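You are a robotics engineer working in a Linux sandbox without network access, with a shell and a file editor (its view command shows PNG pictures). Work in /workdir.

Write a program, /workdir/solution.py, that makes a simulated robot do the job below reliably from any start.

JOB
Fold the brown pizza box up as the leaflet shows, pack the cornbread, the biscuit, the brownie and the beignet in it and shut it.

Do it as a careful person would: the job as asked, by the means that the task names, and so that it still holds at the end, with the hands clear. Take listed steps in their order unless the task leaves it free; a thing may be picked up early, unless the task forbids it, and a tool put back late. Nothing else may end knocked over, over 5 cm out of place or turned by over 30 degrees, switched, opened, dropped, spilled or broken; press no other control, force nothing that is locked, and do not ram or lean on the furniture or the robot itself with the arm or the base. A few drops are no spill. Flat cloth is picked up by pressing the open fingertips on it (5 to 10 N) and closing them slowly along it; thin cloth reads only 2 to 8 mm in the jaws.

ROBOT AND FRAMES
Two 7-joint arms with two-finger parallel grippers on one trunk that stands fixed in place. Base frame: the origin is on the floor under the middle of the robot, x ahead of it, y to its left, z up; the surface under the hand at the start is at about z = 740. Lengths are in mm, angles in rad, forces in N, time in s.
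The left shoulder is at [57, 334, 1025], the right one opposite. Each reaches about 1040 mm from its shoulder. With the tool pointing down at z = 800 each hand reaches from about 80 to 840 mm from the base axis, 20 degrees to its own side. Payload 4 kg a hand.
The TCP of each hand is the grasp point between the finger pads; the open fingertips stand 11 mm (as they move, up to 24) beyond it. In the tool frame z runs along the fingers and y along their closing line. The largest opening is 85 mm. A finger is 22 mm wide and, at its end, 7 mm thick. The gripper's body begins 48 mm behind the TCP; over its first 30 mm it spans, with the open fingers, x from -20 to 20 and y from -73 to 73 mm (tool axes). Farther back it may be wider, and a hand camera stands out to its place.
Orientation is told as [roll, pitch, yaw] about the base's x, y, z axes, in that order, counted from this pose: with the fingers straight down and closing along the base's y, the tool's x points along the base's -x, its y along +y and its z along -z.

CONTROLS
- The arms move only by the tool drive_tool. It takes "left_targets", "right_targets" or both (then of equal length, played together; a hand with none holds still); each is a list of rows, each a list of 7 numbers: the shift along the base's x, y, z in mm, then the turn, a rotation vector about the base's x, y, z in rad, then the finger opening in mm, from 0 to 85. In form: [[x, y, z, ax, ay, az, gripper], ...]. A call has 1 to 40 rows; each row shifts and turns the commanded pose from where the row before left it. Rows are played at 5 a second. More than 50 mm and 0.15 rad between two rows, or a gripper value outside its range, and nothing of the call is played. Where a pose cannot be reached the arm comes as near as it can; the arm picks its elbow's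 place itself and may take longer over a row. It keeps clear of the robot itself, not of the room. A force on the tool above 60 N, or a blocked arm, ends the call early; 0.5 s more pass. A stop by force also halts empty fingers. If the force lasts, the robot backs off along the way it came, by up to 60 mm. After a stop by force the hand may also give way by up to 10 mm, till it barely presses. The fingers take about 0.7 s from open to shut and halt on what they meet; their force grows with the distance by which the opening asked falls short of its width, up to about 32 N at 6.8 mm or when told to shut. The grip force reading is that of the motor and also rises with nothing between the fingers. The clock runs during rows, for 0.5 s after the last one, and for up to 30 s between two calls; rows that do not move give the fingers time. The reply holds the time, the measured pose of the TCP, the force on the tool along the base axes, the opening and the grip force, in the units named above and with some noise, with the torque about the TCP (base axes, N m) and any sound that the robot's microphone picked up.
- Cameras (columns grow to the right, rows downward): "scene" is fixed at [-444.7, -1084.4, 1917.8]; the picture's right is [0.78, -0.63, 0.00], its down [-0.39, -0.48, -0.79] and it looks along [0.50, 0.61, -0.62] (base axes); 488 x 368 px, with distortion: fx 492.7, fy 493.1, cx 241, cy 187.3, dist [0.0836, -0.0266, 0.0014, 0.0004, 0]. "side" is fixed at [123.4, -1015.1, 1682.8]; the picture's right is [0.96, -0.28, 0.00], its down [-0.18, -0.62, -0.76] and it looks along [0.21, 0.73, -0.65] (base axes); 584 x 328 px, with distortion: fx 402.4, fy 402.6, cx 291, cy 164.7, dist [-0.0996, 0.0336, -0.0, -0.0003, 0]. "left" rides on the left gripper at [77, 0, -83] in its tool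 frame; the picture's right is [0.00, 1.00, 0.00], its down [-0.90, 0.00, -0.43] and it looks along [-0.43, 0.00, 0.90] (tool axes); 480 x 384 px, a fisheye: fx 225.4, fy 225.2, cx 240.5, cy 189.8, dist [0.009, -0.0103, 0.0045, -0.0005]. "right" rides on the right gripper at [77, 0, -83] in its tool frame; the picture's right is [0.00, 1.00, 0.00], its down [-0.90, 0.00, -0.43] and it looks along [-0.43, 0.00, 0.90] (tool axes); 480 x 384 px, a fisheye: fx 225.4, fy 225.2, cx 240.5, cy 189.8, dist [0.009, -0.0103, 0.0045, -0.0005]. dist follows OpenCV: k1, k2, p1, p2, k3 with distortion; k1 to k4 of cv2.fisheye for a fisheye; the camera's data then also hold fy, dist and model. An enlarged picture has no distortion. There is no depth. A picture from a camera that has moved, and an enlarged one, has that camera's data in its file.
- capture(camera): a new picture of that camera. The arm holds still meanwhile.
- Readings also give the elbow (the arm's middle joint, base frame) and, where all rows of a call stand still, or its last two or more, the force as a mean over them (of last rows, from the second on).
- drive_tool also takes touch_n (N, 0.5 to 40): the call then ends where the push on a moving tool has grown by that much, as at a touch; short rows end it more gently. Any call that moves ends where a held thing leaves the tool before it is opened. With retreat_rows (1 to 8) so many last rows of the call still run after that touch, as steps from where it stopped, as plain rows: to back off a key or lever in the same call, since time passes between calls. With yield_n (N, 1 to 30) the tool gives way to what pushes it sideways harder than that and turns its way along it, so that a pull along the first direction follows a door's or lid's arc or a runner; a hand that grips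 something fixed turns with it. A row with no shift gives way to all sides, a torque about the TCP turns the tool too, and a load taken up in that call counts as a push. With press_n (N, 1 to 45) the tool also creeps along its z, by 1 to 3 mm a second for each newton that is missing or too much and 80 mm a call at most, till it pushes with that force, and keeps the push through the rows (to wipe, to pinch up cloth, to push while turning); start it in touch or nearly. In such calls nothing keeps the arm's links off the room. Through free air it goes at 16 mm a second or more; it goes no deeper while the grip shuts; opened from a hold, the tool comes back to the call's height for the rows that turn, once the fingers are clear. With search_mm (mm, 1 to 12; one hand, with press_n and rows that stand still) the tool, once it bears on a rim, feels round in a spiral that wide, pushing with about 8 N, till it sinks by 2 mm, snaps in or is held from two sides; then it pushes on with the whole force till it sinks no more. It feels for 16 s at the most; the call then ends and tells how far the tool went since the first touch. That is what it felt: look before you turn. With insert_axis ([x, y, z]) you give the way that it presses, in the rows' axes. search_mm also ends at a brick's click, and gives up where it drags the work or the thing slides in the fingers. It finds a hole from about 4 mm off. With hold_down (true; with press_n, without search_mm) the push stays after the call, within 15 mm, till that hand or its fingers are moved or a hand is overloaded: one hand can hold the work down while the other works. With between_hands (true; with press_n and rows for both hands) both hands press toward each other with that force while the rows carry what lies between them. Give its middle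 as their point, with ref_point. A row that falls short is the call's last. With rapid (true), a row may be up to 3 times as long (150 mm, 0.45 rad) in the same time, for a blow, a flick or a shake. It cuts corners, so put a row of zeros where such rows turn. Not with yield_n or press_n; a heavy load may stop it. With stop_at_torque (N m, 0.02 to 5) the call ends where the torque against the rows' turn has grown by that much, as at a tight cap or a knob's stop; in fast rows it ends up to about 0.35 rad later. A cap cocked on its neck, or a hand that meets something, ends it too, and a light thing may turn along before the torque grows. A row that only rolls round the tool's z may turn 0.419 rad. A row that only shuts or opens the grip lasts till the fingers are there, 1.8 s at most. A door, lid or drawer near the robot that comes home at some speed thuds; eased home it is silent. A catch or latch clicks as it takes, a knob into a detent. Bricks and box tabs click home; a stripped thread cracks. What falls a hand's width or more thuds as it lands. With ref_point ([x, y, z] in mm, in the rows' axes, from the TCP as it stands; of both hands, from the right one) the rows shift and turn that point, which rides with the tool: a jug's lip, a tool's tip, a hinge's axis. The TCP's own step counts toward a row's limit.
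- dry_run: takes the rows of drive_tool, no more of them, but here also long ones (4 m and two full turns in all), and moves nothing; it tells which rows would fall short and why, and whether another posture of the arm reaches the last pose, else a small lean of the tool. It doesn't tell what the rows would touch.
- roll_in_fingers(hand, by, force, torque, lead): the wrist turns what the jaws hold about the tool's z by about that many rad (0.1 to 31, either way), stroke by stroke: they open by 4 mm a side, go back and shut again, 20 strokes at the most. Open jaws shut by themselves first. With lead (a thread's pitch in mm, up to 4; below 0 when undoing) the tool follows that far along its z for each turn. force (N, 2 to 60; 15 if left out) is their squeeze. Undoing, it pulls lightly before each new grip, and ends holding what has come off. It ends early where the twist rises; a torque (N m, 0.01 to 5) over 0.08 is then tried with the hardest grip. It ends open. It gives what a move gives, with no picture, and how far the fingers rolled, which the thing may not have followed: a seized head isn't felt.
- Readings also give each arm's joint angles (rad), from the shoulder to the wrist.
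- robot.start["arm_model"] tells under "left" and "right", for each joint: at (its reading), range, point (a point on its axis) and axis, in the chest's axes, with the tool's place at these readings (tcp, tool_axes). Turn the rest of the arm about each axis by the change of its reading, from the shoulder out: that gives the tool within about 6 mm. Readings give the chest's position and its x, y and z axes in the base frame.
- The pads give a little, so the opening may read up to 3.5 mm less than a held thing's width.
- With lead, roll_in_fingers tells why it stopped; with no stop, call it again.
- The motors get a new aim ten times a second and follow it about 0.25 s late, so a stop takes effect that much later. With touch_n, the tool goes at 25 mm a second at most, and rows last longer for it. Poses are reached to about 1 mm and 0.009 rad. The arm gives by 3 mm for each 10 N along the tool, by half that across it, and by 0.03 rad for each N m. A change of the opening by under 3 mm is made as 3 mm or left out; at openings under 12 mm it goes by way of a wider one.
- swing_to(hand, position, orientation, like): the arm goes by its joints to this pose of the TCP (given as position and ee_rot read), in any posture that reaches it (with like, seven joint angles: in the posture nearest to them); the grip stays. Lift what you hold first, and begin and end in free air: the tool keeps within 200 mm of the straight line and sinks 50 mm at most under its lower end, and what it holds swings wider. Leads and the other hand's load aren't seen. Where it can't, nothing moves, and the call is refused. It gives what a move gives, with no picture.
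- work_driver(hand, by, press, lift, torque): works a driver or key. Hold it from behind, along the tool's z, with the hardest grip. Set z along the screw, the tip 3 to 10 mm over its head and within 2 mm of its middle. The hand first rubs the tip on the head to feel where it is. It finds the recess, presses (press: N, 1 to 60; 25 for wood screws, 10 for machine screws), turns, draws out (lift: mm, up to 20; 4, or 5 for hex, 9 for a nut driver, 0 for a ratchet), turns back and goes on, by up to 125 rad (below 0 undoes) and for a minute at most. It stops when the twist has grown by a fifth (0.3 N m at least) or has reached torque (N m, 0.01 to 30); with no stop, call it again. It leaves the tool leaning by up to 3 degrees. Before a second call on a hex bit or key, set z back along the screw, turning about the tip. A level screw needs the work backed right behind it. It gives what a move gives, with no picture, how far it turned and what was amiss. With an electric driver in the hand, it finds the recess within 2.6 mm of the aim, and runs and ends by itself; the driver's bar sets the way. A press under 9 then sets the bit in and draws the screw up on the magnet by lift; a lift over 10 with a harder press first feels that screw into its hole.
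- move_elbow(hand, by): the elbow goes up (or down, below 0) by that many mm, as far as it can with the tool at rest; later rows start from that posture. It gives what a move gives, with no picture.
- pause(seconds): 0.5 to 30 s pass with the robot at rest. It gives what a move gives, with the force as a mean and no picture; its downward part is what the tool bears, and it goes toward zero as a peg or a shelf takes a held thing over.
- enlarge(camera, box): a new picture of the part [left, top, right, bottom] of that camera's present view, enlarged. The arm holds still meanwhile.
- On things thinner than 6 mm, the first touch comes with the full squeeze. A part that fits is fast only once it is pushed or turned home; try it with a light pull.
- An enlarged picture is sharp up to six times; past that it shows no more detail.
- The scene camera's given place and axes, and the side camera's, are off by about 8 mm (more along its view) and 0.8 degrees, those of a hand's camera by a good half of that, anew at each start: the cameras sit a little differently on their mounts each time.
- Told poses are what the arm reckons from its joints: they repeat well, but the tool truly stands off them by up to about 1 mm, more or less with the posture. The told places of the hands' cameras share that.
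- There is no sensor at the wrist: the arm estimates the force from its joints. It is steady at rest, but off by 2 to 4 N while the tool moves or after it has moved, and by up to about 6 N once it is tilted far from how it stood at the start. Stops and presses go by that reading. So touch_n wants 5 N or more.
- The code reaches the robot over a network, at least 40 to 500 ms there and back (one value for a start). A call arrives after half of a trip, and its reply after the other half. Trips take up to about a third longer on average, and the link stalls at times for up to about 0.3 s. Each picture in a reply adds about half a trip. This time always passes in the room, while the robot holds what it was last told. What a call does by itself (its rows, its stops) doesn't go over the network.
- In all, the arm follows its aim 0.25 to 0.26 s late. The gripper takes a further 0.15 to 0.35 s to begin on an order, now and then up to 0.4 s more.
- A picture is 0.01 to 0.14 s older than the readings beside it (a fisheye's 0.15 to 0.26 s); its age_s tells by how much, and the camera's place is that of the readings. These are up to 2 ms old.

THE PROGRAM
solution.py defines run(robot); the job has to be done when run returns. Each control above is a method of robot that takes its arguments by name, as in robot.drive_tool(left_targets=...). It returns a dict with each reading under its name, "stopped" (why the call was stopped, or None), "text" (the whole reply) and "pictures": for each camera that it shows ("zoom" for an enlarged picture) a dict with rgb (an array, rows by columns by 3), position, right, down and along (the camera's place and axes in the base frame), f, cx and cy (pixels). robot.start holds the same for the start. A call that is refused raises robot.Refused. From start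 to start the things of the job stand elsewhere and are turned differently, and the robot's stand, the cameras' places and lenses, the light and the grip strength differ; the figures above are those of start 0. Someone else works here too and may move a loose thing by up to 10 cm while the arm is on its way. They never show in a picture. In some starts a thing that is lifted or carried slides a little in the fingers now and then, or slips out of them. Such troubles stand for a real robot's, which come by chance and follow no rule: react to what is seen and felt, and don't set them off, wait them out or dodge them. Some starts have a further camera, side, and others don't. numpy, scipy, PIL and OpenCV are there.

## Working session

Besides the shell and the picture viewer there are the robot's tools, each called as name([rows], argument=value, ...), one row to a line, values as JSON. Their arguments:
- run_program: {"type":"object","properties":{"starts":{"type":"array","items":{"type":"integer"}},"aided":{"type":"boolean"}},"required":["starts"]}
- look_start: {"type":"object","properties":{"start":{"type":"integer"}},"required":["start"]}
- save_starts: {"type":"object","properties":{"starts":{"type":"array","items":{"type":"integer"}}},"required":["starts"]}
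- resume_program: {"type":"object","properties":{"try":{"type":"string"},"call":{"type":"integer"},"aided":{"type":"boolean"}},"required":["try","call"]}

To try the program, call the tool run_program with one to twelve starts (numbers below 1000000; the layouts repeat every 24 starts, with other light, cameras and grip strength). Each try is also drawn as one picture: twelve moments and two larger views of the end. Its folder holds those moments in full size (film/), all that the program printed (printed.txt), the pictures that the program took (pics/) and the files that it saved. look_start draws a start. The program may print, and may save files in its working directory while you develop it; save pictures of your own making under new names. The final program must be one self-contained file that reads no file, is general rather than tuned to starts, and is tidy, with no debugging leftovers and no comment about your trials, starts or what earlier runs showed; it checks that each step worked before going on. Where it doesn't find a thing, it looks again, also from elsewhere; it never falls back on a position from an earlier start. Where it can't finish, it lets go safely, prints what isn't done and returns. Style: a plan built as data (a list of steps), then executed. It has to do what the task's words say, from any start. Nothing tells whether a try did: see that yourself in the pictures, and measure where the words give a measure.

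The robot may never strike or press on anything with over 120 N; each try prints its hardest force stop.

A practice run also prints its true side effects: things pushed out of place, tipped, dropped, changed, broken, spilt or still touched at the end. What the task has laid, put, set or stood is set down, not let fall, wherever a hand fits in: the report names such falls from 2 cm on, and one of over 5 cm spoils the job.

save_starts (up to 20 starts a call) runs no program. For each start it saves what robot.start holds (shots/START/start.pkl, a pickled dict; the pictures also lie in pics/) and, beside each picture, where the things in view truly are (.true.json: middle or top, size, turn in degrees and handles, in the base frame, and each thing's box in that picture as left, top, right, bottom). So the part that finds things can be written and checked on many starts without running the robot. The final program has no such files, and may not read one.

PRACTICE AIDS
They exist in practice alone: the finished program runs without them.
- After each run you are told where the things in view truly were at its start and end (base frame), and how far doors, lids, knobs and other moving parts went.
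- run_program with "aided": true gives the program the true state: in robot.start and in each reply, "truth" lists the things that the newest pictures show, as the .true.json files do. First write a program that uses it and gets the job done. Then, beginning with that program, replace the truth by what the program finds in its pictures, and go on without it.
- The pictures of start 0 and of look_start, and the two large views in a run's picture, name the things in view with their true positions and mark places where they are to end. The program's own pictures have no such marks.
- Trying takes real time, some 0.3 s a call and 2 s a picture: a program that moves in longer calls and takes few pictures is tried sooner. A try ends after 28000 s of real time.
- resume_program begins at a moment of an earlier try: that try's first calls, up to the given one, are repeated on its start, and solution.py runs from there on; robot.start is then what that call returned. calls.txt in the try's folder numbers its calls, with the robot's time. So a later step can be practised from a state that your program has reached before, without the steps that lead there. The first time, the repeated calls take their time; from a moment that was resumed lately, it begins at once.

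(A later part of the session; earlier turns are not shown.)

```bash
cd /workdir/work; cat s_skills.py | sed -n 300,560p
```

```text
    hold_down(job, "left", (0, 20), lambda height: grip(start, 30, 35 + height / 2), force=28)
    arms.follow(8, right=grip(start, 30))
    arms.follow(still=4, right=grip(start, 0))
    arms.follow(20, right=[grip(a, 0) for a in np.linspace(start + 5, 96, 19)])
    arms.wait(seconds)
    arms.follow(20, right=[grip(a, 0) for a in np.linspace(91, 52, 9)])
    arms.follow(still=3, right=grip(52, 30))
    arms.adopt("right")
    arms.travel(right=grip(52, 30, 60), left=arms.raised("left", 100))
    box.angles.update({"back wall": 33, "flap": min(flap, 56)})
    watch(job, ["back wall"])


def lay_lid_back(job, attempt=0):
    """Press the lid, which has sprung most of the way back, down on the table to fold its edges there."""
    arms, box = job.arms, job.box
    start = box.angles["back wall"]

    def finger(angle, gap):
        return box.tip((0, -91.5 - 150 * cos(angle) + gap * sin(angle), 150 * sin(angle) + gap * cos(angle)),
                       tool(180, 0, -5))

    hold_down(job, "left", (0, 20), lambda height: finger(start, height + 25), force=28)
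    arms.follow(12, right=[finger(a, 5) for a in np.linspace(start, 0, 8)] + [finger(0, 0)])
    arms.wait(8)
    arms.follow(12, right=[finger(a, 5) for a in (0, 10, 20)])
    box.angles["back wall"] = 5
    watch(job, ["back wall"])


LID = ("back wall", "lid", "flap", "near wing", "far wing")


def is_shut(job):
    return lid_swing(job.box) > 165 and all(job.box.angles[name] > 74 for name in LID[2:])


def shut_lid(job, attempt=0):
    """Bring the lid over with one open hand while the other tucks the flap in."""
    arms, box = job.arms, job.box

    def closer(angle, radius, opening, lean, out=0):
        """The front finger on the lid, which has swung this far; the other behind the back wall."""
        along, outside = np.array([-cos(angle), sin(angle)]), np.array([-sin(angle), -cos(angle)])
        root = np.array([-91.5, 1.5]) + 55 * (along if angle <= 90 else np.array([0, 1]))
        face = np.clip(-4 * outside @ (cos(lean), -sin(lean)), -1, 1)
        return box.tip((0, *(root + radius * along + (1.5 + out) * outside)), tool(180, 0, lean), opening,
                       (0, -(opening / 2 + 3.5 + 3.5 * face), 0))

    def rising(angle):
        return closer(angle, 135 - 0.9 * (angle - 50), max(angle - 60, 0), -60 + 0.55 * (angle - 50))

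    def falling(angle):
        return closer(angle, np.interp(angle, [90, 150, 186], [99, 76, 74]), np.interp(angle, [90, 130], [30, 85]),
                      np.interp(angle, [90, 140], [-38, -30]))

    def tucker(v, height, lean):
        return box.tip((0, v, height), tool(270, 0, lean), 0, (-11, 0, 0))

    def hold(height):
        return box.tip((0, 81, height), tool(270, 0, 38))

    def check_hold():
        if arms.measured("left").position[2] < hold(57).position[2]:
            raise Trouble("the fingertip has slid off the front wall")

    hover(job, lambda: dict(left=hold(120), right=box.tip((0, -330, 260), tool(180, 0, -20))))
    arms.travel(left=hold(78), right=box.tip((0, -300, 110), tool(180, 0, -58)))
    arms.press({"left": 26})
    check_hold()
    if lid_swing(box) < 75:
        arms.follow(15, right=[closer(50, 135, 0, -60, 25)] + [rising(a) for a in range(50, 91, 5)])
        arms.follow(12, right=[falling(a) for a in range(95, 141, 5)])
    else:  # the wings of a lid that is already bent would jam on the ears, so the back wall goes first
        arms.travel(15, right=box.tip((0, -150, 36), tool(180, 0, -55)))
        arms.follow(4, right=[closer(a, -10, 0, -55) for a in range(50, 91, 10)])
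        arms.follow(4, right=[closer(143, 20, 20, -45), closer(143, 50, 52, -42), closer(143, 79, 85, -40)])
    check_hold()
    arms.travel(20, left=[hold(74), tucker(130, 72, 38), tucker(130, 78, 0)])
    arms.follow(8, right=[falling(a) for a in range(145, 161, 5)])
    arms.follow(6, left=[tucker(112, 78, 0), tucker(100, 70, 4), tucker(88, 64, 10), tucker(77, 63, 15)])
    arms.follow(3, right=[falling(168), falling(175)])
    arms.travel(15, left=[tucker(100, 66, 15), tucker(130, 100, 15)])
    arms.follow(3, right=falling(183))
    arms.wait(8)
    arms.travel(8, right=[arms.shifted("right", box.axes @ shift) for shift in ((0, -6, 10), (0, -20, 90))])
    box.angles.update({"back wall": 89, "lid": 92, "flap": 88})
    watch(job, LID)


# ---------------------------------------------------------------- handling the food

# Heights of the fingertips above the ground that a pastry lies on, and above the table.
GRIP_HEIGHT, RELEASE_HEIGHT, CARRY_HEIGHT = 7, 14, 82
LEAST_GRIP = 1.1  # N
Grip = namedtuple("Grip", "heading lean width")


def seek(job, name):
    """Look down where a pastry was last seen, and then along the table."""
    last = [job.foods[name].place[:2]] if name in job.foods else []
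    sweep = [(job.table_edge + 140, job.box.place[1] + v) for v in (420, 280, 140, 0)]
    for x, y in last + sweep:
        point = (x, y - 30, 190)
        job.arms.travel(left=Frame().tip(point, Frame().reachable("left", [point], tool(260))))
        if name in job.look_at_food():
            return job.foods[name]
    raise Trouble(f"the {name} is not in sight")


def jaw_axes(heading, lean):
    """The left hand's axes, leaned toward its camera so that the pads stay upright."""
    return turn(Z, heading - 270) @ tool(270, 0, lean)


def misses(job, food, grip):
    """How often a grip on these faces of a pastry has been too slack."""
    return sum(food.is_rounded or abs(wrap(grip.heading - heading, 180)) < 40 for heading in job.slack_grips[food.name])


def choose_grip(job, food):
    """The grip that reaches both a pastry and its spot, on fresh faces and with room for the fingers."""
    box, here = job.box, Frame(*food.place[:2])
    others = [other for other in job.foods.values() if other is not food]
    faces = range(0, 360, 15 if 2 * food.kind.corner >= food.kind.size[0] else 90)
    grips = [Grip((food.place[2] + face) % 360, lean, food.kind.size[1 - face // 90 % 2])
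             for face in faces for lean in range(0, 25, 2)]

    def cost(grip):
        axes, level_axes = jaw_axes(grip.heading, grip.lean), jaw_axes(grip.heading, 0)
        strain = sum(here.beyond_reach("left", (0, 0, z), axes)
                     + box.beyond_reach("left", (*food.kind.spot, z), jaw_axes(270, grip.lean)) for z in (20, 90))
        backs = np.array([(x, y * (grip.width / 2 + 14), 0) for x in (-11, 0, 11) for y in (-1, 1)])
        fingers = here.world(backs @ level_axes.T)
        room = min([other.distance(fingers).min() for other in others] + [3])
        if food.rest == CARD:
            room = min(room, 80 - np.abs(box.local(fingers)[:, :2]).max())
        camera_depth = here.world(axes @ (110, 0, -100))[0] - job.table_edge
        return (2 * strain + 10 * (3 - room) + grip.lean + abs(grip.heading - 245) / 8
                + max(camera_depth - LEAFLET_INSET, 0) + 25 * misses(job, food, grip))

    return min((grip for grip in grips if 113 < grip.heading < 297), key=cost)


INNER_RIM = stack([ring(mirrored([(78, -84), (78, 76)]))], [0])


def is_packed(job, name):
    """Whether a pastry was last seen lying on the box's floor, clear of where the lid tucks in."""
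    food = job.foods.get(name)
    return food is not None and food.rest == CARD and food.distance(job.box.world(INNER_RIM)).min() > 0


def is_on_spot(job, name):
    return is_packed(job, name) and np.abs(job.box.local(job.foods[name].origin)[:2] - FOODS[name].spot).max() < 15


def grasp(job, food, grip, over):
    """Take a pastry lightly, raise it a little and tell the opening. over(height, opening) is the pose.

    Shutting jaws may bite for a moment, so they are set first and slid down over a rounded pastry."""
    arms = job.arms
    opening = grip.width - food.kind.squeeze - 1.0 * misses(job, food, grip)
    low = food.rest + (RELEASE_HEIGHT if food.rest == CARD else GRIP_HEIGHT)
    if food.is_rounded:
        arms.set_opening("left", opening)
        arms.follow(2, touch=7, left=over(food.rest + food.kind.size[2] - 5, opening))
        arms.follow(2, touch=20, left=over(low, opening))
    else:
        arms.follow(2, touch=7, left=over(low, arms.aim["left"].opening))
        arms.follow(still=10, left=over(low, opening))
    arms.follow(2, left=over(low + 6, opening))
    forces = []
    for _ in range(4):
        arms.wait(0.5)
        forces.append(arms.reply["left_grasp_force"])
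    if np.mean(forces) < LEAST_GRIP:
        job.slack_grips[food.name].append(grip.heading)
        raise Trouble(f"the fingers do not feel the {food.name}")
    return opening


def in_hand(job, name):
    """Whether a pastry's top shows between the left hand's fingers."""
    view, pose = job.views(["left"])[0], job.arms.measured("left")
    x, y, z = pose.position + pose.axes[:, 2] * tip_length(pose.opening)
    patch = level(x + np.arange(-12, 13, 3), y + np.arange(-12, 13, 3), z - TABLE - GRIP_HEIGHT + FOODS[name].size[2])
    return seen_mean(view.at(view.likeness(name), patch).ravel()) > -0.2


def still_there(job, name, tolerance, may_hide=False):
    """A pastry as it is seen now. It has to be about where it was, across and along the closing line."""
    food = spot_food(job.views(["left"])[0], name, job.box, job.table_edge)
    if food is None and not may_hide:
        raise Trouble(f"the {name} is no longer in sight")
    if food and np.any(np.abs((food.origin - job.foods[name].origin) @ job.arms.aim["left"].axes[:, :2]) > tolerance):
        raise Trouble(f"the {name} has been moved")
    return food


def pack(job, name, attempt=0):
    """Lift a pastry with a light grip and set it down on its spot in the box."""
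    arms, box = job.arms, job.box
    food = seek(job, name)

    def jaws(frame, point, heading, opening):
        return frame.tip(point, jaw_axes(heading, grip.lean), grip.width)._replace(opening=opening)

    def over(height, opening):
        return jaws(Frame(*food.place[:2]), (0, 0, height), grip.heading, opening)

    def inside(height, opening, v=food.kind.spot[1]):
        return jaws(box, (food.kind.spot[0], v, height), 270, opening)

    def carry(pose):
        arms.travel(20, left=pose)
        if not in_hand(job, name):
            raise Trouble(f"the {name} is not in the hand")

    def set_down(pose, rest):
        carry(pose(CARRY_HEIGHT, opening))
        arms.follow(4, touch=7, left=pose(rest + RELEASE_HEIGHT + 8, opening))
        arms.follow(4, left=pose(rest + RELEASE_HEIGHT, opening))
        arms.let_go("left", grip.width + 6)
        arms.travel(20, left=pose(110, grip.width + 6))

    grip = choose_grip(job, food)
    arms.travel(left=over(135, grip.width + 12))
    food = job.foods[name] = still_there(job, name, 12)
    grip = choose_grip(job, food)
    arms.travel(25, left=over(100, grip.width + 12))
    arms.travel(25, left=over(food.rest + food.kind.size[2] + 10, grip.width + 12))
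    still_there(job, name, (20, 5), may_hide=attempt > 0)  # in the hand's shadow
    opening = grasp(job, food, grip, over)
    del job.foods[name]
    try:
        carry(over(CARRY_HEIGHT, opening))
        carry(inside(CARRY_HEIGHT, opening, 140))
        job.look(hands=["right"])
        set_down(inside, CARD)
    except MISHAPS:
        if in_hand(job, name):
            arms.travel(15, left=arms.raised("left", CARRY_HEIGHT))
            set_down(over, food.rest)
        raise
    watch(job)
    job.look_at_food()


def repack(job, attempt=0):
    """Look into the box once more and put back whatever does not lie in it."""
    job.foods.clear()
    watch(job)
    job.look_at_food()
    for name in FOODS:
        if not is_packed(job, name):
            pack(job, name)
```

```bash
cd /workdir/work; cat s_base.py s_model.py
```

```text
"""Fold a pizza box from its flat blank, pack four pastries in it and shut the lid.

Lengths are in mm and angles in degrees. The box frame has its origin on the table under
the middle of the box's floor: u runs across the box, away from the robot, v runs along it
toward the front wall, and z is up.
"""
import re
from collections import namedtuple

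import cv2
import numpy as np
from scipy.spatial.transform import Rotation

TABLE = 740.0
X, Y, Z = np.eye(3)
HANDS = ("left", "right")
OTHER = {"left": "right", "right": "left"}
SIDE = {"left": 1, "right": -1}
WORK_YAW = {"left": 270, "right": 90}  # closing along u, cameras facing away from each other
SHOULDER = {"left": np.array([60, 330, 1025.0]), "right": np.array([60, -330, 1025.0])}
WRIST_TO_TIP = 334
REACH = (290, 695)  # of the wrist from the shoulder
FULL_STRETCH = 712
MOST_GIVE = 27  # an arm held back further than this counts as blocked
FINGERS_DOWN = np.diag([-1.0, 1.0, -1.0])

Pose = namedtuple("Pose", "position axes opening")


class Trouble(Exception):
    """A step cannot go on as planned."""


MISHAPS = (Trouble, ValueError, cv2.error)  # the last two come of pictures that show too little


# ---------------------------------------------------------------- geometry

def sin(angle):
    return np.sin(np.radians(angle))


def cos(angle):
    return np.cos(np.radians(angle))


def wrap(angle, period=360):
    return (angle + period / 2) % period - period / 2


def turn(axis, angle):
    return Rotation.from_rotvec(np.radians(angle) * np.asarray(axis, float)).as_matrix()


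def tool(yaw, lean_u=0, lean_v=0):
    """Tool axes: fingers down, turned by yaw, the wrist leaning toward +u and +v."""
    return turn(Y, lean_u) @ turn(X, -lean_v) @ turn(Z, yaw) @ FINGERS_DOWN


def tip_length(opening):
    """How far the fingertips stand beyond the TCP."""
    return np.sqrt(57.1 ** 2 - (opening / 2 - 4.9) ** 2) - 32.5


class Frame:
    """A place and a heading on the table."""

    def __init__(self, x=0.0, y=0.0, yaw=0.0):
        self.place = np.array([x, y, yaw], float)

    @property
    def axes(self):
        return turn(Z, self.place[2])

    @property
    def origin(self):
        return np.array([self.place[0], self.place[1], TABLE])

    def world(self, points):
        return self.origin + np.asarray(points, float) @ self.axes.T

    def local(self, points):
        return (np.asarray(points, float) - self.origin) @ self.axes

    def tip(self, point, axes, opening=0, offset=(0, 0, 0)):
        """The pose that puts the middle of the fingertips, plus a tool offset, at a point."""
        axes = self.axes @ axes
        lever = np.array([0, 0, tip_length(opening)]) + offset
        return Pose(self.world(point) - axes @ lever, axes, opening)

    def to_wrist(self, hand, point, axes):
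        return self.world(np.asarray(point, float) - axes[:, 2] * WRIST_TO_TIP) - SHOULDER[hand]

    def beyond_reach(self, hand, point, axes):
        span = np.linalg.norm(self.to_wrist(hand, point, axes))
        return max(span - REACH[1], REACH[0] - span, 0)

    def reachable(self, hand, points, axes):
        """These tool axes, leaned no more than the arm needs to reach all the points."""
        for _ in range(40):
            spans = sorted((self.to_wrist(hand, p, axes) for p in points), key=np.linalg.norm)
            if np.linalg.norm(spans[-1]) > REACH[1]:
                toward = -spans[-1]
            elif np.linalg.norm(spans[0]) < REACH[0]:
                toward = spans[0]
            else:
                break
            axis = np.cross(Z, toward @ self.axes)
            axes = turn(axis / np.linalg.norm(axis), 1) @ axes
        return axes


# ---------------------------------------------------------------- arms

class Arms:
    """Drives both hands through absolute poses and keeps the commanded ones."""

    def __init__(self, robot):
        self.robot = robot
        self.reply = robot.start
        self.clicks = 0
        self.aim = {hand: self.measured(hand) for hand in HANDS}

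    def measured(self, hand):
        axes = Rotation.from_euler("xyz", self.reply[hand + "_ee_rot"]).as_matrix() @ FINGERS_DOWN
        opening = float(np.clip(self.reply[hand + "_gripper_width"], 0, 85))
        return Pose(np.array(self.reply[hand + "_position"], float), axes, opening)

    def force(self, hand):
        return np.array(self.reply[hand + "_ft_force"], float)

    def adopt(self, hand):
        """Count further moves from where the hand really is."""
        self.aim[hand] = self.measured(hand)._replace(opening=self.aim[hand].opening)

    def shifted(self, hand, shift):
        return self.aim[hand]._replace(position=self.aim[hand].position + shift)

    def raised(self, hand, height):
        """The hand's pose moved straight up until its fingertips are this high."""
        aim = self.aim[hand]
        tip = aim.position + aim.axes[:, 2] * tip_length(aim.opening)
        return self.shifted(hand, Z * max(TABLE + height - tip[2], 0))

    def follow(self, step=40, still=0, touch=None, **paths):
        """Play a pose or a list of poses for each hand, at most `step` mm in a row."""
        paths = {hand: [path] if isinstance(path, Pose) else path for hand, path in paths.items()}
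        rows, legs = {hand: [] for hand in paths}, []
        for leg, poses in enumerate(zip(*paths.values())):
            moves = [(pose.position - self.aim[hand].position,
                      Rotation.from_matrix(pose.axes @ self.aim[hand].axes.T).as_rotvec())
                     for hand, pose in zip(paths, poses)]
            count = max(int(max(np.linalg.norm(shift) / step, np.linalg.norm(spin) / 0.14)) + 1
                        for shift, spin in moves)
            legs += [leg] * count
            for hand, pose, move in zip(paths, poses, moves):
                rows[hand] += [[*(np.concatenate(move) / count).tolist(), float(pose.opening)]] * count
                self.aim[hand] = pose
        for hand in paths:
            rows[hand] += [[0, 0, 0, 0, 0, 0, float(self.aim[hand].opening)]] * still
        for first in range(0, len(legs) + still, 40):
            targets = {hand + "_targets": rows[hand][first:first + 40] for hand in paths}
            self.note(self.robot.drive_tool(**targets, **({"touch_n": touch} if touch else {})))
            if self.reply["stopped"]:
                whole = {hand: paths.get(hand, [self.aim[hand]] * (leg + 1)) for hand in HANDS}
                for hand in HANDS:
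                    self.adopt(hand)
                slip = re.search(r"row (\d+).*left the tool", self.reply["stopped"])
                if not slip:
                    raise Trouble(self.reply["stopped"])
                # Card that brushes past the jaws is told as a slip too: go on, the next look will tell.
                leg = legs[min(first + int(slip[1]), len(legs)) - 1]
                return self.follow(step, still, touch, **{hand: path[leg:] for hand, path in whole.items()})
        for hand in paths:
            if hand + " hand out of reach" in self.reply["text"]:
                self.adopt(hand)

    def travel(self, step=40, **paths):
        """Move through free air and make sure of arriving."""
        goals = {hand: path if isinstance(path, Pose) else path[-1] for hand, path in paths.items()}
        for way in (paths, goals, goals):
            self.follow(step, 1, **way)
            for hand in goals:
                self.adopt(hand)
            if all(np.linalg.norm(self.aim[hand].position - goal.position) < 5 for hand, goal in goals.items()):
                return
        raise Trouble("a hand cannot reach its place")

    def press(self, forces):
        """From 15 mm above a surface, push straight down on it with each hand's force."""
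        idle = {hand: self.force(hand) for hand in forces}

        def lowered(hand, depth, relief=0):
            inward = (SHOULDER[hand] - self.aim[hand].position) * (1, 1, 0)
            span = np.linalg.norm(inward)
            sag = np.interp(span, [350, 800], [0, 0.3])  # a stretched arm gives outward as it gives upward
            return self.shifted(hand, depth * (sag * inward / span - Z) + relief)

        self.follow(4, **{hand: self.shifted(hand, -17 * Z) for hand in forces})
        for _ in range(4):
            moves = {}
            for hand, force in forces.items():
                push = self.force(hand) - idle[hand]
                give = self.measured(hand).position[2] - self.aim[hand].position[2]
                stiffness = np.clip(push[2] / max(give, 2), 1.1, 3)
                depth = np.clip((force - push[2]) / stiffness, -10, min(MOST_GIVE - give, 12))
                if abs(push[2] - force) > 1.5 + 0.07 * force and abs(depth) > 0.5:
                    moves[hand] = lowered(hand, depth, push * (0.2, 0.2, 0))
            if moves:
                self.follow(4, **moves)

    def set_opening(self, hand, opening):
        self.follow(still=3, **{hand: self.aim[hand]._replace(opening=opening)})

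    def let_go(self, hand, opening):
        self.set_opening(hand, opening)
        self.adopt(hand)

    def unwind(self, hand, yaw):
        """Turn a hand that points down to this yaw, the way round that frees its last joint."""
        aim = self.aim[hand]
        now = np.degrees(np.arctan2(-aim.axes[0, 1], aim.axes[1, 1]))
        joint = np.degrees(self.reply[hand + "_joint angles"][6])
        by = min(wrap(yaw - now) + np.array([-360, 0, 360]), key=lambda d: abs(joint - SIDE[hand] * d))
        self.travel(**{hand: [Pose(aim.position, tool(now + by * k / 3), 0) for k in (1, 2, 3)]})

    def untwist(self, hand):
        """Swing an arm whose shoulder faces backward into the usual posture, high above the table."""
        if abs(self.reply[hand + "_joint angles"][0]) > 1.6:
            self.travel(**{hand: Frame().tip((370, 300 * SIDE[hand], 340), self.aim[hand].axes)})
            self.note(self.robot.swing_to(
                hand=hand, position=list(self.reply[hand + "_position"]),
                orientation=list(self.reply[hand + "_ee_rot"]), like=[0, 0.2, 0, 1.6, 0, 1.3, 0]))
            self.adopt(hand)

    def wait(self, seconds):
        self.note(self.robot.pause(seconds=seconds))

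    def note(self, reply):
        self.reply = reply
        self.clicks += sum(line.count("click") for line in reply["text"].splitlines() if line.startswith("heard"))


# ---------------------------------------------------------------- the box

CARD = 3.0
# A panel hinges on its parent along a line through `hinge`, square to `outward`.
# All are given as they lie in the flat blank.
Panel = namedtuple("Panel", "parent hinge outward outline")


def mirrored(half):
    return half + [(-u, v) for u, v in reversed(half)]


def blank():
    panels = {
        "floor": Panel(None, None, None, mirrored([(86.5, -91.5), (86.5, 91.5)])),
        "front wall": Panel("floor", (0, 91.5), (0, 1), mirrored([(85, 91.5), (85, 146.7)])),
        "wall top": Panel("front wall", (0, 146.7), (0, 1), mirrored([(85, 146.7), (85, 153.5)])),
        "inner wall": Panel("wall top", (0, 153.5), (0, 1), mirrored(
            [(84, 153.5), (81, 207), (63, 207), (62, 210), (32, 210), (31, 207)])),
        "back wall": Panel("floor", (0, -91.5), (0, -1), mirrored([(85, -146.5), (85, -91.5)])),
        "lid": Panel("back wall", (0, -146.5), (0, -1), mirrored([(82.4, -320), (82.4, -146.5)])),
        "flap": Panel("lid", (0, -320), (0, -1), mirrored([(65.8, -367.3), (78, -320)])),
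    }
    wing = [(82.4, -150), (90.7, -152), (104, -164.3), (119, -184.4), (129.4, -205), (129.4, -295.4), (82.4, -314)]
    ear = [(88, 88.3), (140, 88.3), (140, 128), (129.7, 148.6), (88, 148.6)]
    for side, s in (("near", -1), ("far", 1)):
        panels[side + " wall"] = Panel("floor", (86.5 * s, 0), (s, 0), [
            (86.5 * s, -88.3), (141.8 * s, -88.3), (141.8 * s, 88.3), (86.5 * s, 88.3)])
        panels[side + " wing"] = Panel("lid", (82.4 * s, 0), (s, 0), [(u * s, v) for u, v in wing])
        for end, e in (("back", -1), ("front", 1)):
            panels[f"{side} {end} ear"] = Panel(side + " wall", (0, 88.3 * e), (0, e),
                                                [(u * s, v * e) for u, v in ear])
    return panels


PANELS = blank()


class Box(Frame):
    """Where the box lies and how far each of its panels is folded."""

    def __init__(self, x=0.0, y=0.0, yaw=0.0):
        super().__init__(x, y, yaw)
        self.angles = {name: 0.0 for name, panel in PANELS.items() if panel.parent}

    @property
    def state(self):
        return np.array([*self.place, *self.angles.values()])

    @state.setter
    def state(self, state):
        self.place = np.array(state[:3])
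        self.angles = dict(zip(self.angles, state[3:]))

    def bends(self):
        """For each panel, the turn and shift from the flat blank to the base frame."""
        bends = {"floor": (self.axes, self.origin)}
        for name, angle in self.angles.items():
            panel = PANELS[name]
            axes, shift = bends[panel.parent]
            bend = turn((panel.outward[1], -panel.outward[0], 0), angle)
            hinge = np.array([*panel.hinge, CARD / 2])
            bends[name] = (axes @ bend, shift + axes @ (hinge - bend @ hinge))
        return bends


# ---------------------------------------------------------------- the food

BOARD = 10.0
# `corner` is a radius, `top` the top face's share of the width, `squeeze` how far the jaws
# shut beyond the width, and `spot` the place in the box.
Kind = namedtuple("Kind", "size corner top tone squeeze spot")
FOODS = {
    "cornbread": Kind((48, 48, 28), 2, 1, (0.37, 0.08, 0.02), 1.5, (36, -38)),
    "biscuit": Kind((53, 53, 31), 26.5, 0.88, (0.27, 0.03, 0.03), 2.4, (-36, -38)),
    "brownie": Kind((50, 46, 24), 2, 1, (0.25, -0.13, -0.05), 3.8, (36, 35)),
    "beignet": Kind((54, 54, 29), 15, 0.75, (0.07, 0.01, 0.045), 2.1, (-36, 35)),
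}


class Food(Frame):
    """Where a pastry lies, and how high above the table it rests."""

    def __init__(self, name, x, y):
        super().__init__(x, y)
        self.name, self.kind, self.rest = name, FOODS[name], 0.0
        self.is_rounded = self.kind.top < 1

    def distance(self, points):
        """How far points are from its outline, seen from above."""
        beyond = np.abs(self.local(points)[..., :2]) - np.array(self.kind.size[:2]) / 2 + self.kind.corner
        return np.linalg.norm(np.maximum(beyond, 0), axis=-1) + np.minimum(beyond.max(-1), 0) - self.kind.corner
```

```bash
cd /workdir/work; cat s_vision.py
```

```text
# ---------------------------------------------------------------- seeing

LEAST_STEP = 0.04
LEAFLET_INSET = 260  # from the table's near edge
TONES = {"table": (0, 0, 0), "board": (-0.19, 0.01, 0), "card": (0.17, 0.02, 0.02),
         **{name: kind.tone for name, kind in FOODS.items()}}


def sample(image, pixels):
    pixels = np.asarray(pixels, np.float32)
    flat = pixels.reshape(-1, pixels.shape[-2], 2)
    return cv2.remap(image, flat, None, cv2.INTER_LINEAR).reshape(pixels.shape[:-1] + image.shape[2:])


class Camera:
    """How far a hand's camera sits off its told pose, and the table's colour in its pictures."""

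    def __init__(self):
        self.mount = np.zeros(6)
        self.table_colour = np.full(3, 100.0)


class View:
    """One picture of a hand's fisheye camera."""

    def __init__(self, hand, camera, picture, pose):
        self.hand, self.camera, self.mount, self.lens = hand, camera, camera.mount, picture
        self.told_axes = np.array([picture["right"], picture["down"], picture["along"]]).T
        self.rgb = cv2.GaussianBlur(picture["rgb"].astype(np.float32), (0, 0), 0.8)
        rows, columns = np.indices(self.rgb.shape[:2])
        self.offsets = np.dstack([(columns - picture["cx"]) / picture["f"], (rows - picture["cy"]) / picture["fy"]])
        clear = np.linalg.norm(self.offsets, axis=2) < 1.03
        (left, row), (right, _) = self.project([pose.position + pose.axes @ (11, y, tip_length(pose.opening))
                                                for y in (-pose.opening / 2, pose.opening / 2)])
        beside_jaws = np.maximum(left - columns, columns - right)
        clear &= rows < row + np.where(beside_jaws < -7, 100, np.clip(beside_jaws - 36, -8, 30))
        self.clear = clear.astype(np.float32)
        self.balance()

    def balance(self):
        """Express each pixel's tone as warmth, greenness and brightness relative to the table."""
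        table = self.camera.table_colour
        red, green, blue = np.moveaxis(self.rgb * (table.mean() / table), 2, 0)
        overexposed = self.rgb[..., 0] > 248  # there, red is reckoned from the other two
        red = np.maximum(red, overexposed * (green + 0.8 * (green - blue)))
        total = red + green + blue + 30
        self.tones = np.dstack([(red - blue) / total, 1.5 * (2 * green - red - blue) / total,
                                0.08 * np.log(total / (table.sum() + 30))]).astype(np.float32)
        self.warmth = np.ascontiguousarray(self.tones[..., 0])

    def likeness(self, name):
        """From -1 to 1: how much nearer each pixel's tone is to this thing's than to any other's."""
        gaps = {thing: np.linalg.norm(self.tones - np.float32(tone), axis=2) for thing, tone in TONES.items()}
        own = gaps.pop(name)
        return np.clip((np.min(list(gaps.values()), 0) - own) / 0.03, -1, 1) * self.clear

    def at(self, image, points):
        """An image's values where these points show; NaN where they do not."""
        pixels = self.project(points)
        return np.where(sample(self.clear, pixels) > 0.99, sample(image, pixels), np.nan)

    def distort(self, angle):
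        return angle * np.polyval([*self.lens["dist"][::-1], 1], np.minimum(angle, 1.5) ** 2)

    def project(self, points, mount=None):
        lens, mount = self.lens, self.mount if mount is None else mount
        local = ((np.asarray(points) - lens["position"]) @ self.told_axes - mount[:3]) @ turn(mount[3:], 1)
        off_axis = np.hypot(local[..., 0], local[..., 1]) + 1e-9
        scale = self.distort(np.arctan2(off_axis, local[..., 2])) / off_axis
        return local[..., :2] * scale[..., None] * (lens["f"], lens["fy"]) + (lens["cx"], lens["cy"])

    def ground(self, height=0):
        """Where the ray of each pixel meets the level this high above the table."""
        radius = np.linalg.norm(self.offsets, axis=2) + 1e-9
        angles = np.linspace(0, 1.5, 60)
        angle = np.interp(radius, self.distort(angles), angles)
        rays = np.dstack([self.offsets * (np.sin(angle) / radius)[..., None], np.cos(angle)])
        rays = rays @ (self.told_axes @ turn(self.mount[3:], 1)).T
        eye = self.lens["position"] + self.told_axes @ self.mount[:3]
        return eye[:2] + rays[..., :2] * ((eye[2] - TABLE - height) / np.maximum(-rays[..., 2:], 0.05))

    def cover(self, solids):
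        """The pixels that solids hide. Each is a stack of rings: (layers, points, 3)."""
        mask = np.zeros(self.clear.shape, np.uint8)
        ends = np.cumsum([solid.shape[1] for solid in solids])[:-1]
        pixels = (np.clip(self.project(np.hstack(solids)), -2000, 2000) * 8).astype(np.int32)
        for rings in np.split(pixels, ends, axis=1):
            for ring in rings:
                cv2.fillPoly(mask, [np.ascontiguousarray(ring)], 1, shift=3)
        return mask

    def silhouette(self, solids):
        """Ring points on the visible outline of solids: their indices and outward normals."""
        covered = self.cover(solids).astype(np.float32)
        rings = [self.project(solid) for solid in solids]
        ahead, behind = (np.hstack([np.roll(ring, k, 1) - ring for ring in rings]).mean(0) * -k for k in (-1, 1))
        lengths = np.linalg.norm(ahead, axis=1) * np.linalg.norm(behind, axis=1)
        straight = np.flatnonzero((lengths > 0.5) & ((ahead * behind).sum(1) > 0.9 * lengths))
        normals = (ahead + behind)[straight] @ [[0, 1], [-1, 0]]
        normals /= np.linalg.norm(normals, axis=1, keepdims=True)
        points, normals = np.r_[straight, straight], np.r_[normals, -normals]
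        pixels = np.hstack(rings)
        layers = (pixels[:, points] * normals).sum(2).argmax(0)
        probes = pixels[layers, points][:, None] + normals[:, None] * np.array([-3, 2.5, 5])[:, None]
        inside = sample(covered, probes) > 0.5
        keep = inside[:, 0] & ~inside[:, 1:].any(1) & (sample(self.clear, probes) > 0.99).all(1)
        return layers[keep], points[keep], normals[keep]

    def edges(self, pixels, normals, reach):
        """How far along each normal the warmth steps down most, and by how much."""
        steps = np.arange(-reach - 2.5, reach + 2.6, 0.5)
        line = pixels[:, None] + normals[:, None] * steps[:, None]
        profile = np.mean([sample(self.warmth, line + normals[:, None, ::-1] * (k, -k)) for k in (-1.5, 0, 1.5)], 0)
        drop = cv2.filter2D(profile, -1, np.array([[1, 2, 2, 1, 0, -1, -2, -2, -1]]) / 6)
        best = drop[:, 5:-5].argmax(1) + 5
        before, top, after = (drop[np.arange(len(drop)), best + k] for k in (-1, 0, 1))
        between = 0.25 * (after - before) / np.maximum(2 * top - before - after, 1e-6)
        return steps[best] + np.clip(between, -0.5, 0.5), top


def climb(score, state, steps, rounds):
    """Pattern search: move along one axis at a time while the score grows, then halve the steps."""
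    best, steps = score(state), np.array(steps, float)
    for _ in range(rounds):
        moves = [np.eye(len(state))[i] * steps[i] * sign for i in np.flatnonzero(steps) for sign in (1, -1)]
        for _ in range(12):
            scores = [score(state + move) for move in moves]
            if max(scores) <= best:
                break
            best, state = max(scores), state + moves[int(np.argmax(scores))]
        steps /= 2
    return state


def fit_outline(shape, state, spread, views, reaches=(8, 5, 3, 2, 2)):
    """Fit the outline of shape(state) to where the warmth steps down in the views.

    `spread` tells how far each number of the state may be off. With twelve more numbers in
    it, the mounts of both cameras are fitted too. Returns the state and the share of the
    outline that lies on an edge."""
    size, spread = len(state), np.asarray(spread, float)
    mounts = {view.hand: view.mount for view in views}
    values = np.concatenate([state, *[mounts.get(hand, np.zeros(6)) for hand in HANDS]])
    prior, free, share = values.copy(), np.flatnonzero(spread), 0.0

    def pixels(values, picks):
        points = np.hstack(shape(values[:size]))
        return [view.project(points[layer, index], values[size + 6 * HANDS.index(view.hand):][:6])
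                for view, (layer, index, _) in picks]

    for reach in reaches:
        solids = shape(values[:size])
        picks = [(view, view.silhouette(solids)) for view in views]
        picks = [(view, pick) for view, pick in picks if len(pick[0])]
        if sum(len(pick[0]) for _, pick in picks) < 15:
            return state, 0.0
        now = pixels(values, picks)
        misses, drops = np.hstack([view.edges(at, pick[2], reach) for at, (view, pick) in zip(now, picks)])
        now, normals = np.vstack(now), np.vstack([pick[2] for _, pick in picks])
        slopes = np.array([((np.vstack(pixels(values + np.eye(len(values))[i] * 0.05, picks)) - now) * normals).sum(1)
                           for i in free]).T / 0.05
        change, stiffness = np.zeros(len(free)), 4 / spread[free] ** 2
        for _ in range(6):
            left_over = misses - slopes @ change
            weights = (drops > LEAST_STEP) / (1 + (left_over / (0.3 * reach)) ** 2) ** 2
            weighted = slopes.T * weights
            change = np.linalg.solve(weighted @ slopes + np.diag(stiffness),
                                     weighted @ misses + stiffness * (prior - values)[free])
        values[free] += change
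        share = np.mean((drops > LEAST_STEP) & (np.abs(left_over) < 1.5))
        for hand, mount in mounts.items():
            mount[:] = values[size + 6 * HANDS.index(hand):][:6]
    return values[:size], share


def ring(outline, spacing=5):
    corners = np.array(outline, float)
    return np.vstack([np.linspace(a, b, int(np.linalg.norm(b - a) / spacing) + 1, endpoint=False)
                      for a, b in zip(corners, np.roll(corners, -1, 0))])


def stack(rings, heights):
    return np.array([np.c_[points, np.full(len(points), z)] for points, z in zip(rings, heights)])


FLAT_SOLIDS = {name: stack([ring(panel.outline)] * 3, (0, CARD / 2, CARD)) for name, panel in PANELS.items()}


def box_shape(state):
    box = Box()
    box.state = state
    return [FLAT_SOLIDS[name] @ axes.T + shift for name, (axes, shift) in box.bends().items()]


def level(xs, ys, height):
    return np.dstack([*np.meshgrid(xs, ys, indexing="ij"), np.full((len(xs), len(ys)), TABLE + height)])


def seen_mean(layers):
    """The mean of the values that were seen, 0 where there is none."""
    return np.nansum(layers, 0) / np.maximum(np.isfinite(layers).sum(0), 1)


def footprint(box, xs, ys):
    """The cells of a grid on the table that lie under the box."""
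    mask = np.zeros((len(xs), len(ys)), np.uint8)
    for solid in box_shape(box.state):
        cells = (solid[0, :, 1::-1] - (ys[0], xs[0])) / (xs[1] - xs[0])
        cv2.fillPoly(mask, [np.round(cells).astype(np.int32)], 1)
    return mask


def grown(mask, cells):
    return cv2.dilate(mask.astype(np.uint8), np.ones((2 * cells + 1,) * 2))


def overlap(solids, images):
    """The sum of each view's image over the pixels that the solids cover."""
    return sum(float(image[view.cover(solids) > 0].sum()) for view, image in images.items())


def find_blank(views):
    """The flat blank, as the place where its shape is warmest against its surroundings."""
    xs, ys, around = np.arange(50, 950, 4), np.arange(-950, 550, 4), np.arange(-420, 421, 4)
    layers = np.array([view.at(view.warmth, level(xs, ys, CARD)) for view in views])
    warmth = np.clip(seen_mean(layers), -0.1, 0.2).astype(np.float32)
    best, box = 0.05, None
    for yaw in range(-60, 61, 2):
        inside = footprint(Box(yaw=yaw), around, around)
        rim, margin = (grown(1 - inside, 5) & inside), grown(inside, 5) - inside
        contrast = cv2.filter2D(warmth, -1, rim / rim.sum() - margin / margin.sum())
        i, j = np.unravel_index(contrast.argmax(), contrast.shape)
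        if contrast[i, j] > best:
            best, box = contrast[i, j], Box(xs[i], ys[j], yaw)
    if box is None:
        raise Trouble("the blank is not in sight")
    return box


def calibrate(cameras, views, box):
    """Take the cameras' mounts and the table's colour from views of the flat blank."""
    for camera in cameras.values():
        camera.mount[:] = 0
    spread = np.r_[20, 20, 5, np.zeros(len(box.angles)), [5, 5, 5, 0.5, 0.5, 0.5] * 2]
    box.state, _ = fit_outline(box_shape, box.state, spread, views, (12, 8, 5, 3, 2, 2))
    for view in views:
        state, share = fit_outline(box_shape, box.state, spread[:3], [view])
        if share < 0.4 or np.abs(state - box.state).max() > 4:
            raise Trouble("the views of the blank do not agree")
    for hand, camera in cameras.items():
        margins = []
        for view in [view for view in views if view.hand == hand]:
            inside = view.cover(box_shape(box.state))
            margin = (grown(inside, 25) > grown(inside, 5)) & (view.clear > 0)
            margins.append(view.rgb[margin & (view.warmth < np.median(view.warmth[inside > 0]) - 0.11)])
        camera.table_colour = np.median(np.vstack(margins), 0)
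    for view in views:
        view.balance()


def map_table(views, box):
    """The x of the table's near edge, and the y at which other things begin to stand on it."""
    xs, ys = box.place[0] + np.arange(-400, 400, 3), box.place[1] + np.arange(-700, 700, 3)
    layers = np.array([np.abs(view.at(view.warmth, level(xs, ys, 0))) for view in views])
    blank = grown(footprint(box, xs, ys), 3) > 0
    bare = (layers < 0.028).any(0) & ~blank
    taken = np.isfinite(layers).any(0) & ~bare & ~blank
    first = 4 + np.argmax([(bare[i + 2] & bare[i + 4] & taken[i - 2] & taken[i - 4]).sum()
                           for i in range(4, len(xs) // 2)])
    things = cv2.erode(taken[first + 5:first + 100].astype(np.uint8), np.ones((5, 5))).any(0)
    return xs[first], min(ys[things & (ys > box.place[1])], default=ys[-1]) - 6


def track_box(box, views, table_edge, loose, unsure):
    """Fit the box to new views. Unsure panels may stand at any angle, loose ones a little off."""
    images = {view: np.clip((view.warmth - 0.08) / 0.04, -1, view.ground()[..., 0] > table_edge) * view.clear
              for view in views}
    names = ["x", "y", "yaw", *box.angles]
    expected = box.state

    def score(state):
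        return overlap(box_shape(state), images) - 3 * np.abs(state - expected).sum()

    state = climb(score, expected, np.r_[16, 16, 4, np.zeros(len(box.angles))], 3)
    for name in list(unsure) * 2:
        state = max((np.where(np.array(names) == name, angle, state)
                     for angle in (box.angles[name], *range(0, 91, 6))), key=score)
    if unsure:
        state = climb(score, state, [4, 4, 1] + [4 * (name in unsure) for name in box.angles], 2)
    spread = [10, 10, 3] + [10 if name in unsure else 3 * (name in loose) for name in box.angles]
    state, _ = fit_outline(box_shape, state, spread, views)
    covered = overlap(box_shape(state), {view: np.abs(image) for view, image in images.items()})
    if overlap(box_shape(state), images) < 0.7 * covered or covered < 2000:
        raise Trouble("the box is not in sight")
    box.state = np.r_[state[:3], np.maximum(state[3:], 0)]


def food_shape(kind, place, rest):
    """A pastry as a stack of rounded rectangles."""
    bearings = np.arange(7.5, 360, 15)
    rim = np.c_[cos(bearings), sin(bearings)]
    outline = ring(np.sign(rim) * (np.array(kind.size[:2]) / 2 - kind.corner) + kind.corner * rim, 4)
    rings = [outline * scale for scale in (kind.top, 1, 1, kind.top)]
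    return [Frame(*place).world(stack(rings, rest + kind.size[2] * np.array([0.03, 0.35, 0.65, 0.97])))]


def spot_food(view, name, box, table_edge):
    """Where a pastry lies in a view, or None."""
    kind, likeness = FOODS[name], view.likeness(name)
    xs, ys = table_edge + np.arange(6, 380, 3), view.lens["position"][1] + np.arange(-240, 240, 3)
    on_table = view.ground()[..., 0] > table_edge
    alike = view.at(np.maximum(likeness, 0) * on_table, level(xs, ys, kind.size[2] + BOARD / 2))
    radii = 3 * np.hypot(*np.mgrid[-17:18, -17:18])

    def mean(area):
        seen = cv2.filter2D(np.isfinite(alike).astype(np.float32), -1, area / area.sum())
        return cv2.filter2D(np.nan_to_num(alike), -1, area / area.sum()) / np.maximum(seen, 0.5)

    contrast = cv2.blur(mean(radii < 20) - 2 * mean((radii > 38) & (radii < 52)), (3, 3))
    blobs = cv2.morphologyEx((alike > 0).astype(np.uint8), cv2.MORPH_OPEN, np.ones((3, 3)))
    _, labels, sizes, _ = cv2.connectedComponentsWithStats(blobs)
    too_large = 3 * sizes[:, 2:4].max(1)[labels] > 100
    at_leaflet = (xs[:, None] > table_edge + LEAFLET_INSET) & (footprint(box, xs, ys) == 0)
    contrast[too_large | at_leaflet] = 0
    i, j = np.unravel_index(contrast.argmax(), contrast.shape)
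    if contrast[i, j] < 0.5:
        return None
    food = Food(name, xs[i], ys[j])
    beside = food.world(stack([ring(mirrored([(38, -38), (38, 38)]))], [BOARD]))
    if np.all(np.abs(box.local(food.origin)[:2]) < 86):
        food.rest = CARD
    elif seen_mean(np.sign(view.at(view.likeness("board"), beside).ravel())) > -0.6:
        food.rest = BOARD
    images = {view: cv2.GaussianBlur(likeness, (0, 0), 2.5)}

    def shape(place):
        return food_shape(kind, place, food.rest)

    def score(place):
        return overlap([solid[-1 if food.is_rounded else 0:] for solid in shape(place)], images)

    starts = [climb(score, food.place + (0, 0, yaw), (4, 4, 0), 2) for yaw in range(0, 180, 15)]
    food.place = climb(score, max(starts, key=score), (2, 2, 6), 3)
    if food.rest != CARD:
        food.place, _ = fit_outline(shape, food.place, (5, 5, 20), [view], (5, 3, 2))
    return food
```

```bash
cd /workdir; ls runs/066_start131 | head; cat runs/066_start131/printed.txt; tail -n 130 runs/066_start131/calls.txt | cut -c1-200 | head -120; ls runs/066_start131/pics | tail -80
```

```text
calls.txt
film
film.png
pics
printed.txt
solution.py
pack the biscuit: the fingers do not feel the biscuit
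pack the brownie: the fingers do not feel the brownie
pack the beignet: the beignet is no longer in sight
pack the beignet: the beignet is not in the hand
pack the beignet: the beignet is not in sight
pack the beignet: the beignet is not in sight
pack the beignet: the beignet is not in sight
pack the beignet: the beignet is not in sight
pack the beignet: the beignet is not in sight
pack the beignet: the beignet is not in sight
Not done: pack the beignet; check the packing; shut the lid
433 855.9 s capture
434 859.9 s drive_tool
435 861.3 s drive_tool
436 863.3 s drive_tool
437 865.3 s drive_tool
438 866.5 s drive_tool
439 867.9 s drive_tool
440 868.2 s capture
441 868.7 s capture
442 869.3 s capture
443 873.0 s drive_tool
444 873.3 s capture
445 875.3 s drive_tool
446 875.6 s capture
447 877.7 s drive_tool
448 878.0 s capture
449 880.4 s drive_tool
450 880.7 s capture
451 882.6 s drive_tool
452 884.2 s drive_tool
453 884.5 s capture
454 886.7 s drive_tool
455 888.5 s drive_tool
456 889.7 s drive_tool
457 892.7 s drive_tool
458 893.0 s capture
459 893.5 s capture
460 896.5 s drive_tool
461 896.9 s capture
462 899.0 s drive_tool
463 899.3 s capture
464 901.1 s drive_tool
465 902.7 s drive_tool
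466 903.0 s capture
467 905.3 s drive_tool
468 907.7 s drive_tool
469 910.9 s drive_tool
470 912.0 s drive_tool
471 913.2 s drive_tool
472 914.5 s pause
473 915.8 s pause
474 917.1 s pause
475 918.6 s pause
476 920.2 s drive_tool
477 920.5 s capture
478 921.0 s capture
479 923.2 s drive_tool
480 924.8 s drive_tool
481 926.0 s drive_tool
482 929.0 s drive_tool
483 929.3 s capture
484 929.8 s capture
485 933.2 s drive_tool
486 933.6 s capture
487 935.7 s drive_tool
488 936.0 s capture
489 938.2 s drive_tool
490 938.5 s capture
491 941.3 s drive_tool
492 941.6 s capture
493 943.5 s drive_tool
494 944.7 s drive_tool
495 946.1 s drive_tool
496 946.5 s capture
497 946.9 s capture
498 950.3 s drive_tool
499 950.6 s capture
500 952.8 s drive_tool
501 953.1 s capture
502 955.3 s drive_tool
503 955.6 s capture
504 958.4 s drive_tool
505 958.7 s capture
506 960.6 s drive_tool
507 961.8 s drive_tool
508 963.2 s drive_tool
509 963.5 s capture
510 964.0 s capture
511 967.5 s drive_tool
512 967.8 s capture
513 970.0 s drive_tool
514 970.3 s capture
515 972.5 s drive_tool
516 972.8 s capture
517 975.5 s drive_tool
518 975.8 s capture
519 977.7 s drive_tool
520 978.9 s drive_tool
521 980.5 s drive_tool
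522 980.8 s capture
523 981.2 s capture
524 984.5 s drive_tool
525 984.8 s capture
526 987.1 s drive_tool
527 987.5 s capture
528 989.6 s drive_tool
529 990.0 s capture
530 992.7 s drive_tool
531 993.0 s capture
532 994.9 s drive_tool
533 996.1 s drive_tool
534 997.7 s drive_tool
535 998.0 s capture
536 998.4 s capture
537 1001.7 s drive_tool
538 1002.0 s capture
539 1004.2 s drive_tool
540 1004.6 s capture
541 1006.8 s drive_tool
542 1007.1 s capture
543 1009.9 s drive_tool
544 1010.2 s capture
545 1012.2 s drive_tool
546 1013.4 s drive_tool
547 1015.0 s drive_tool
548 1015.3 s capture
549 1015.8 s capture
550 1019.0 s drive_tool
551 1019.4 s capture
552 1021.6 s drive_tool
530_left.json
530_left.png
531_left.json
531_left.png
536_left.json
536_left.png
537_right.json
537_right.png
540_left.json
540_left.png
542_left.json
542_left.png
544_left.json
544_left.png
546_left.json
546_left.png
550_left.json
550_left.png
551_right.json
551_right.png
553_left.json
553_left.png
555_left.json
555_left.png
557_left.json
557_left.png
559_left.json
559_left.png
563_left.json
563_left.png
564_right.json
564_right.png
566_left.json
566_left.png
568_left.json
568_left.png
570_left.json
570_left.png
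572_left.json
572_left.png
576_left.json
576_left.png
577_right.json
577_right.png
580_left.json
580_left.png
582_left.json
582_left.png
584_left.json
584_left.png
586_left.json
586_left.png
590_left.json
590_left.png
591_right.json
591_right.png
593_left.json
593_left.png
595_left.json
595_left.png
597_left.json
597_left.png
599_left.json
599_left.png
603_left.json
603_left.png
604_right.json
604_right.png
606_left.json
606_left.png
608_left.json
608_left.png
610_left.json
610_left.png
612_left.json
612_left.png
616_left.json
616_left.png
617_right.json
617_right.png
```

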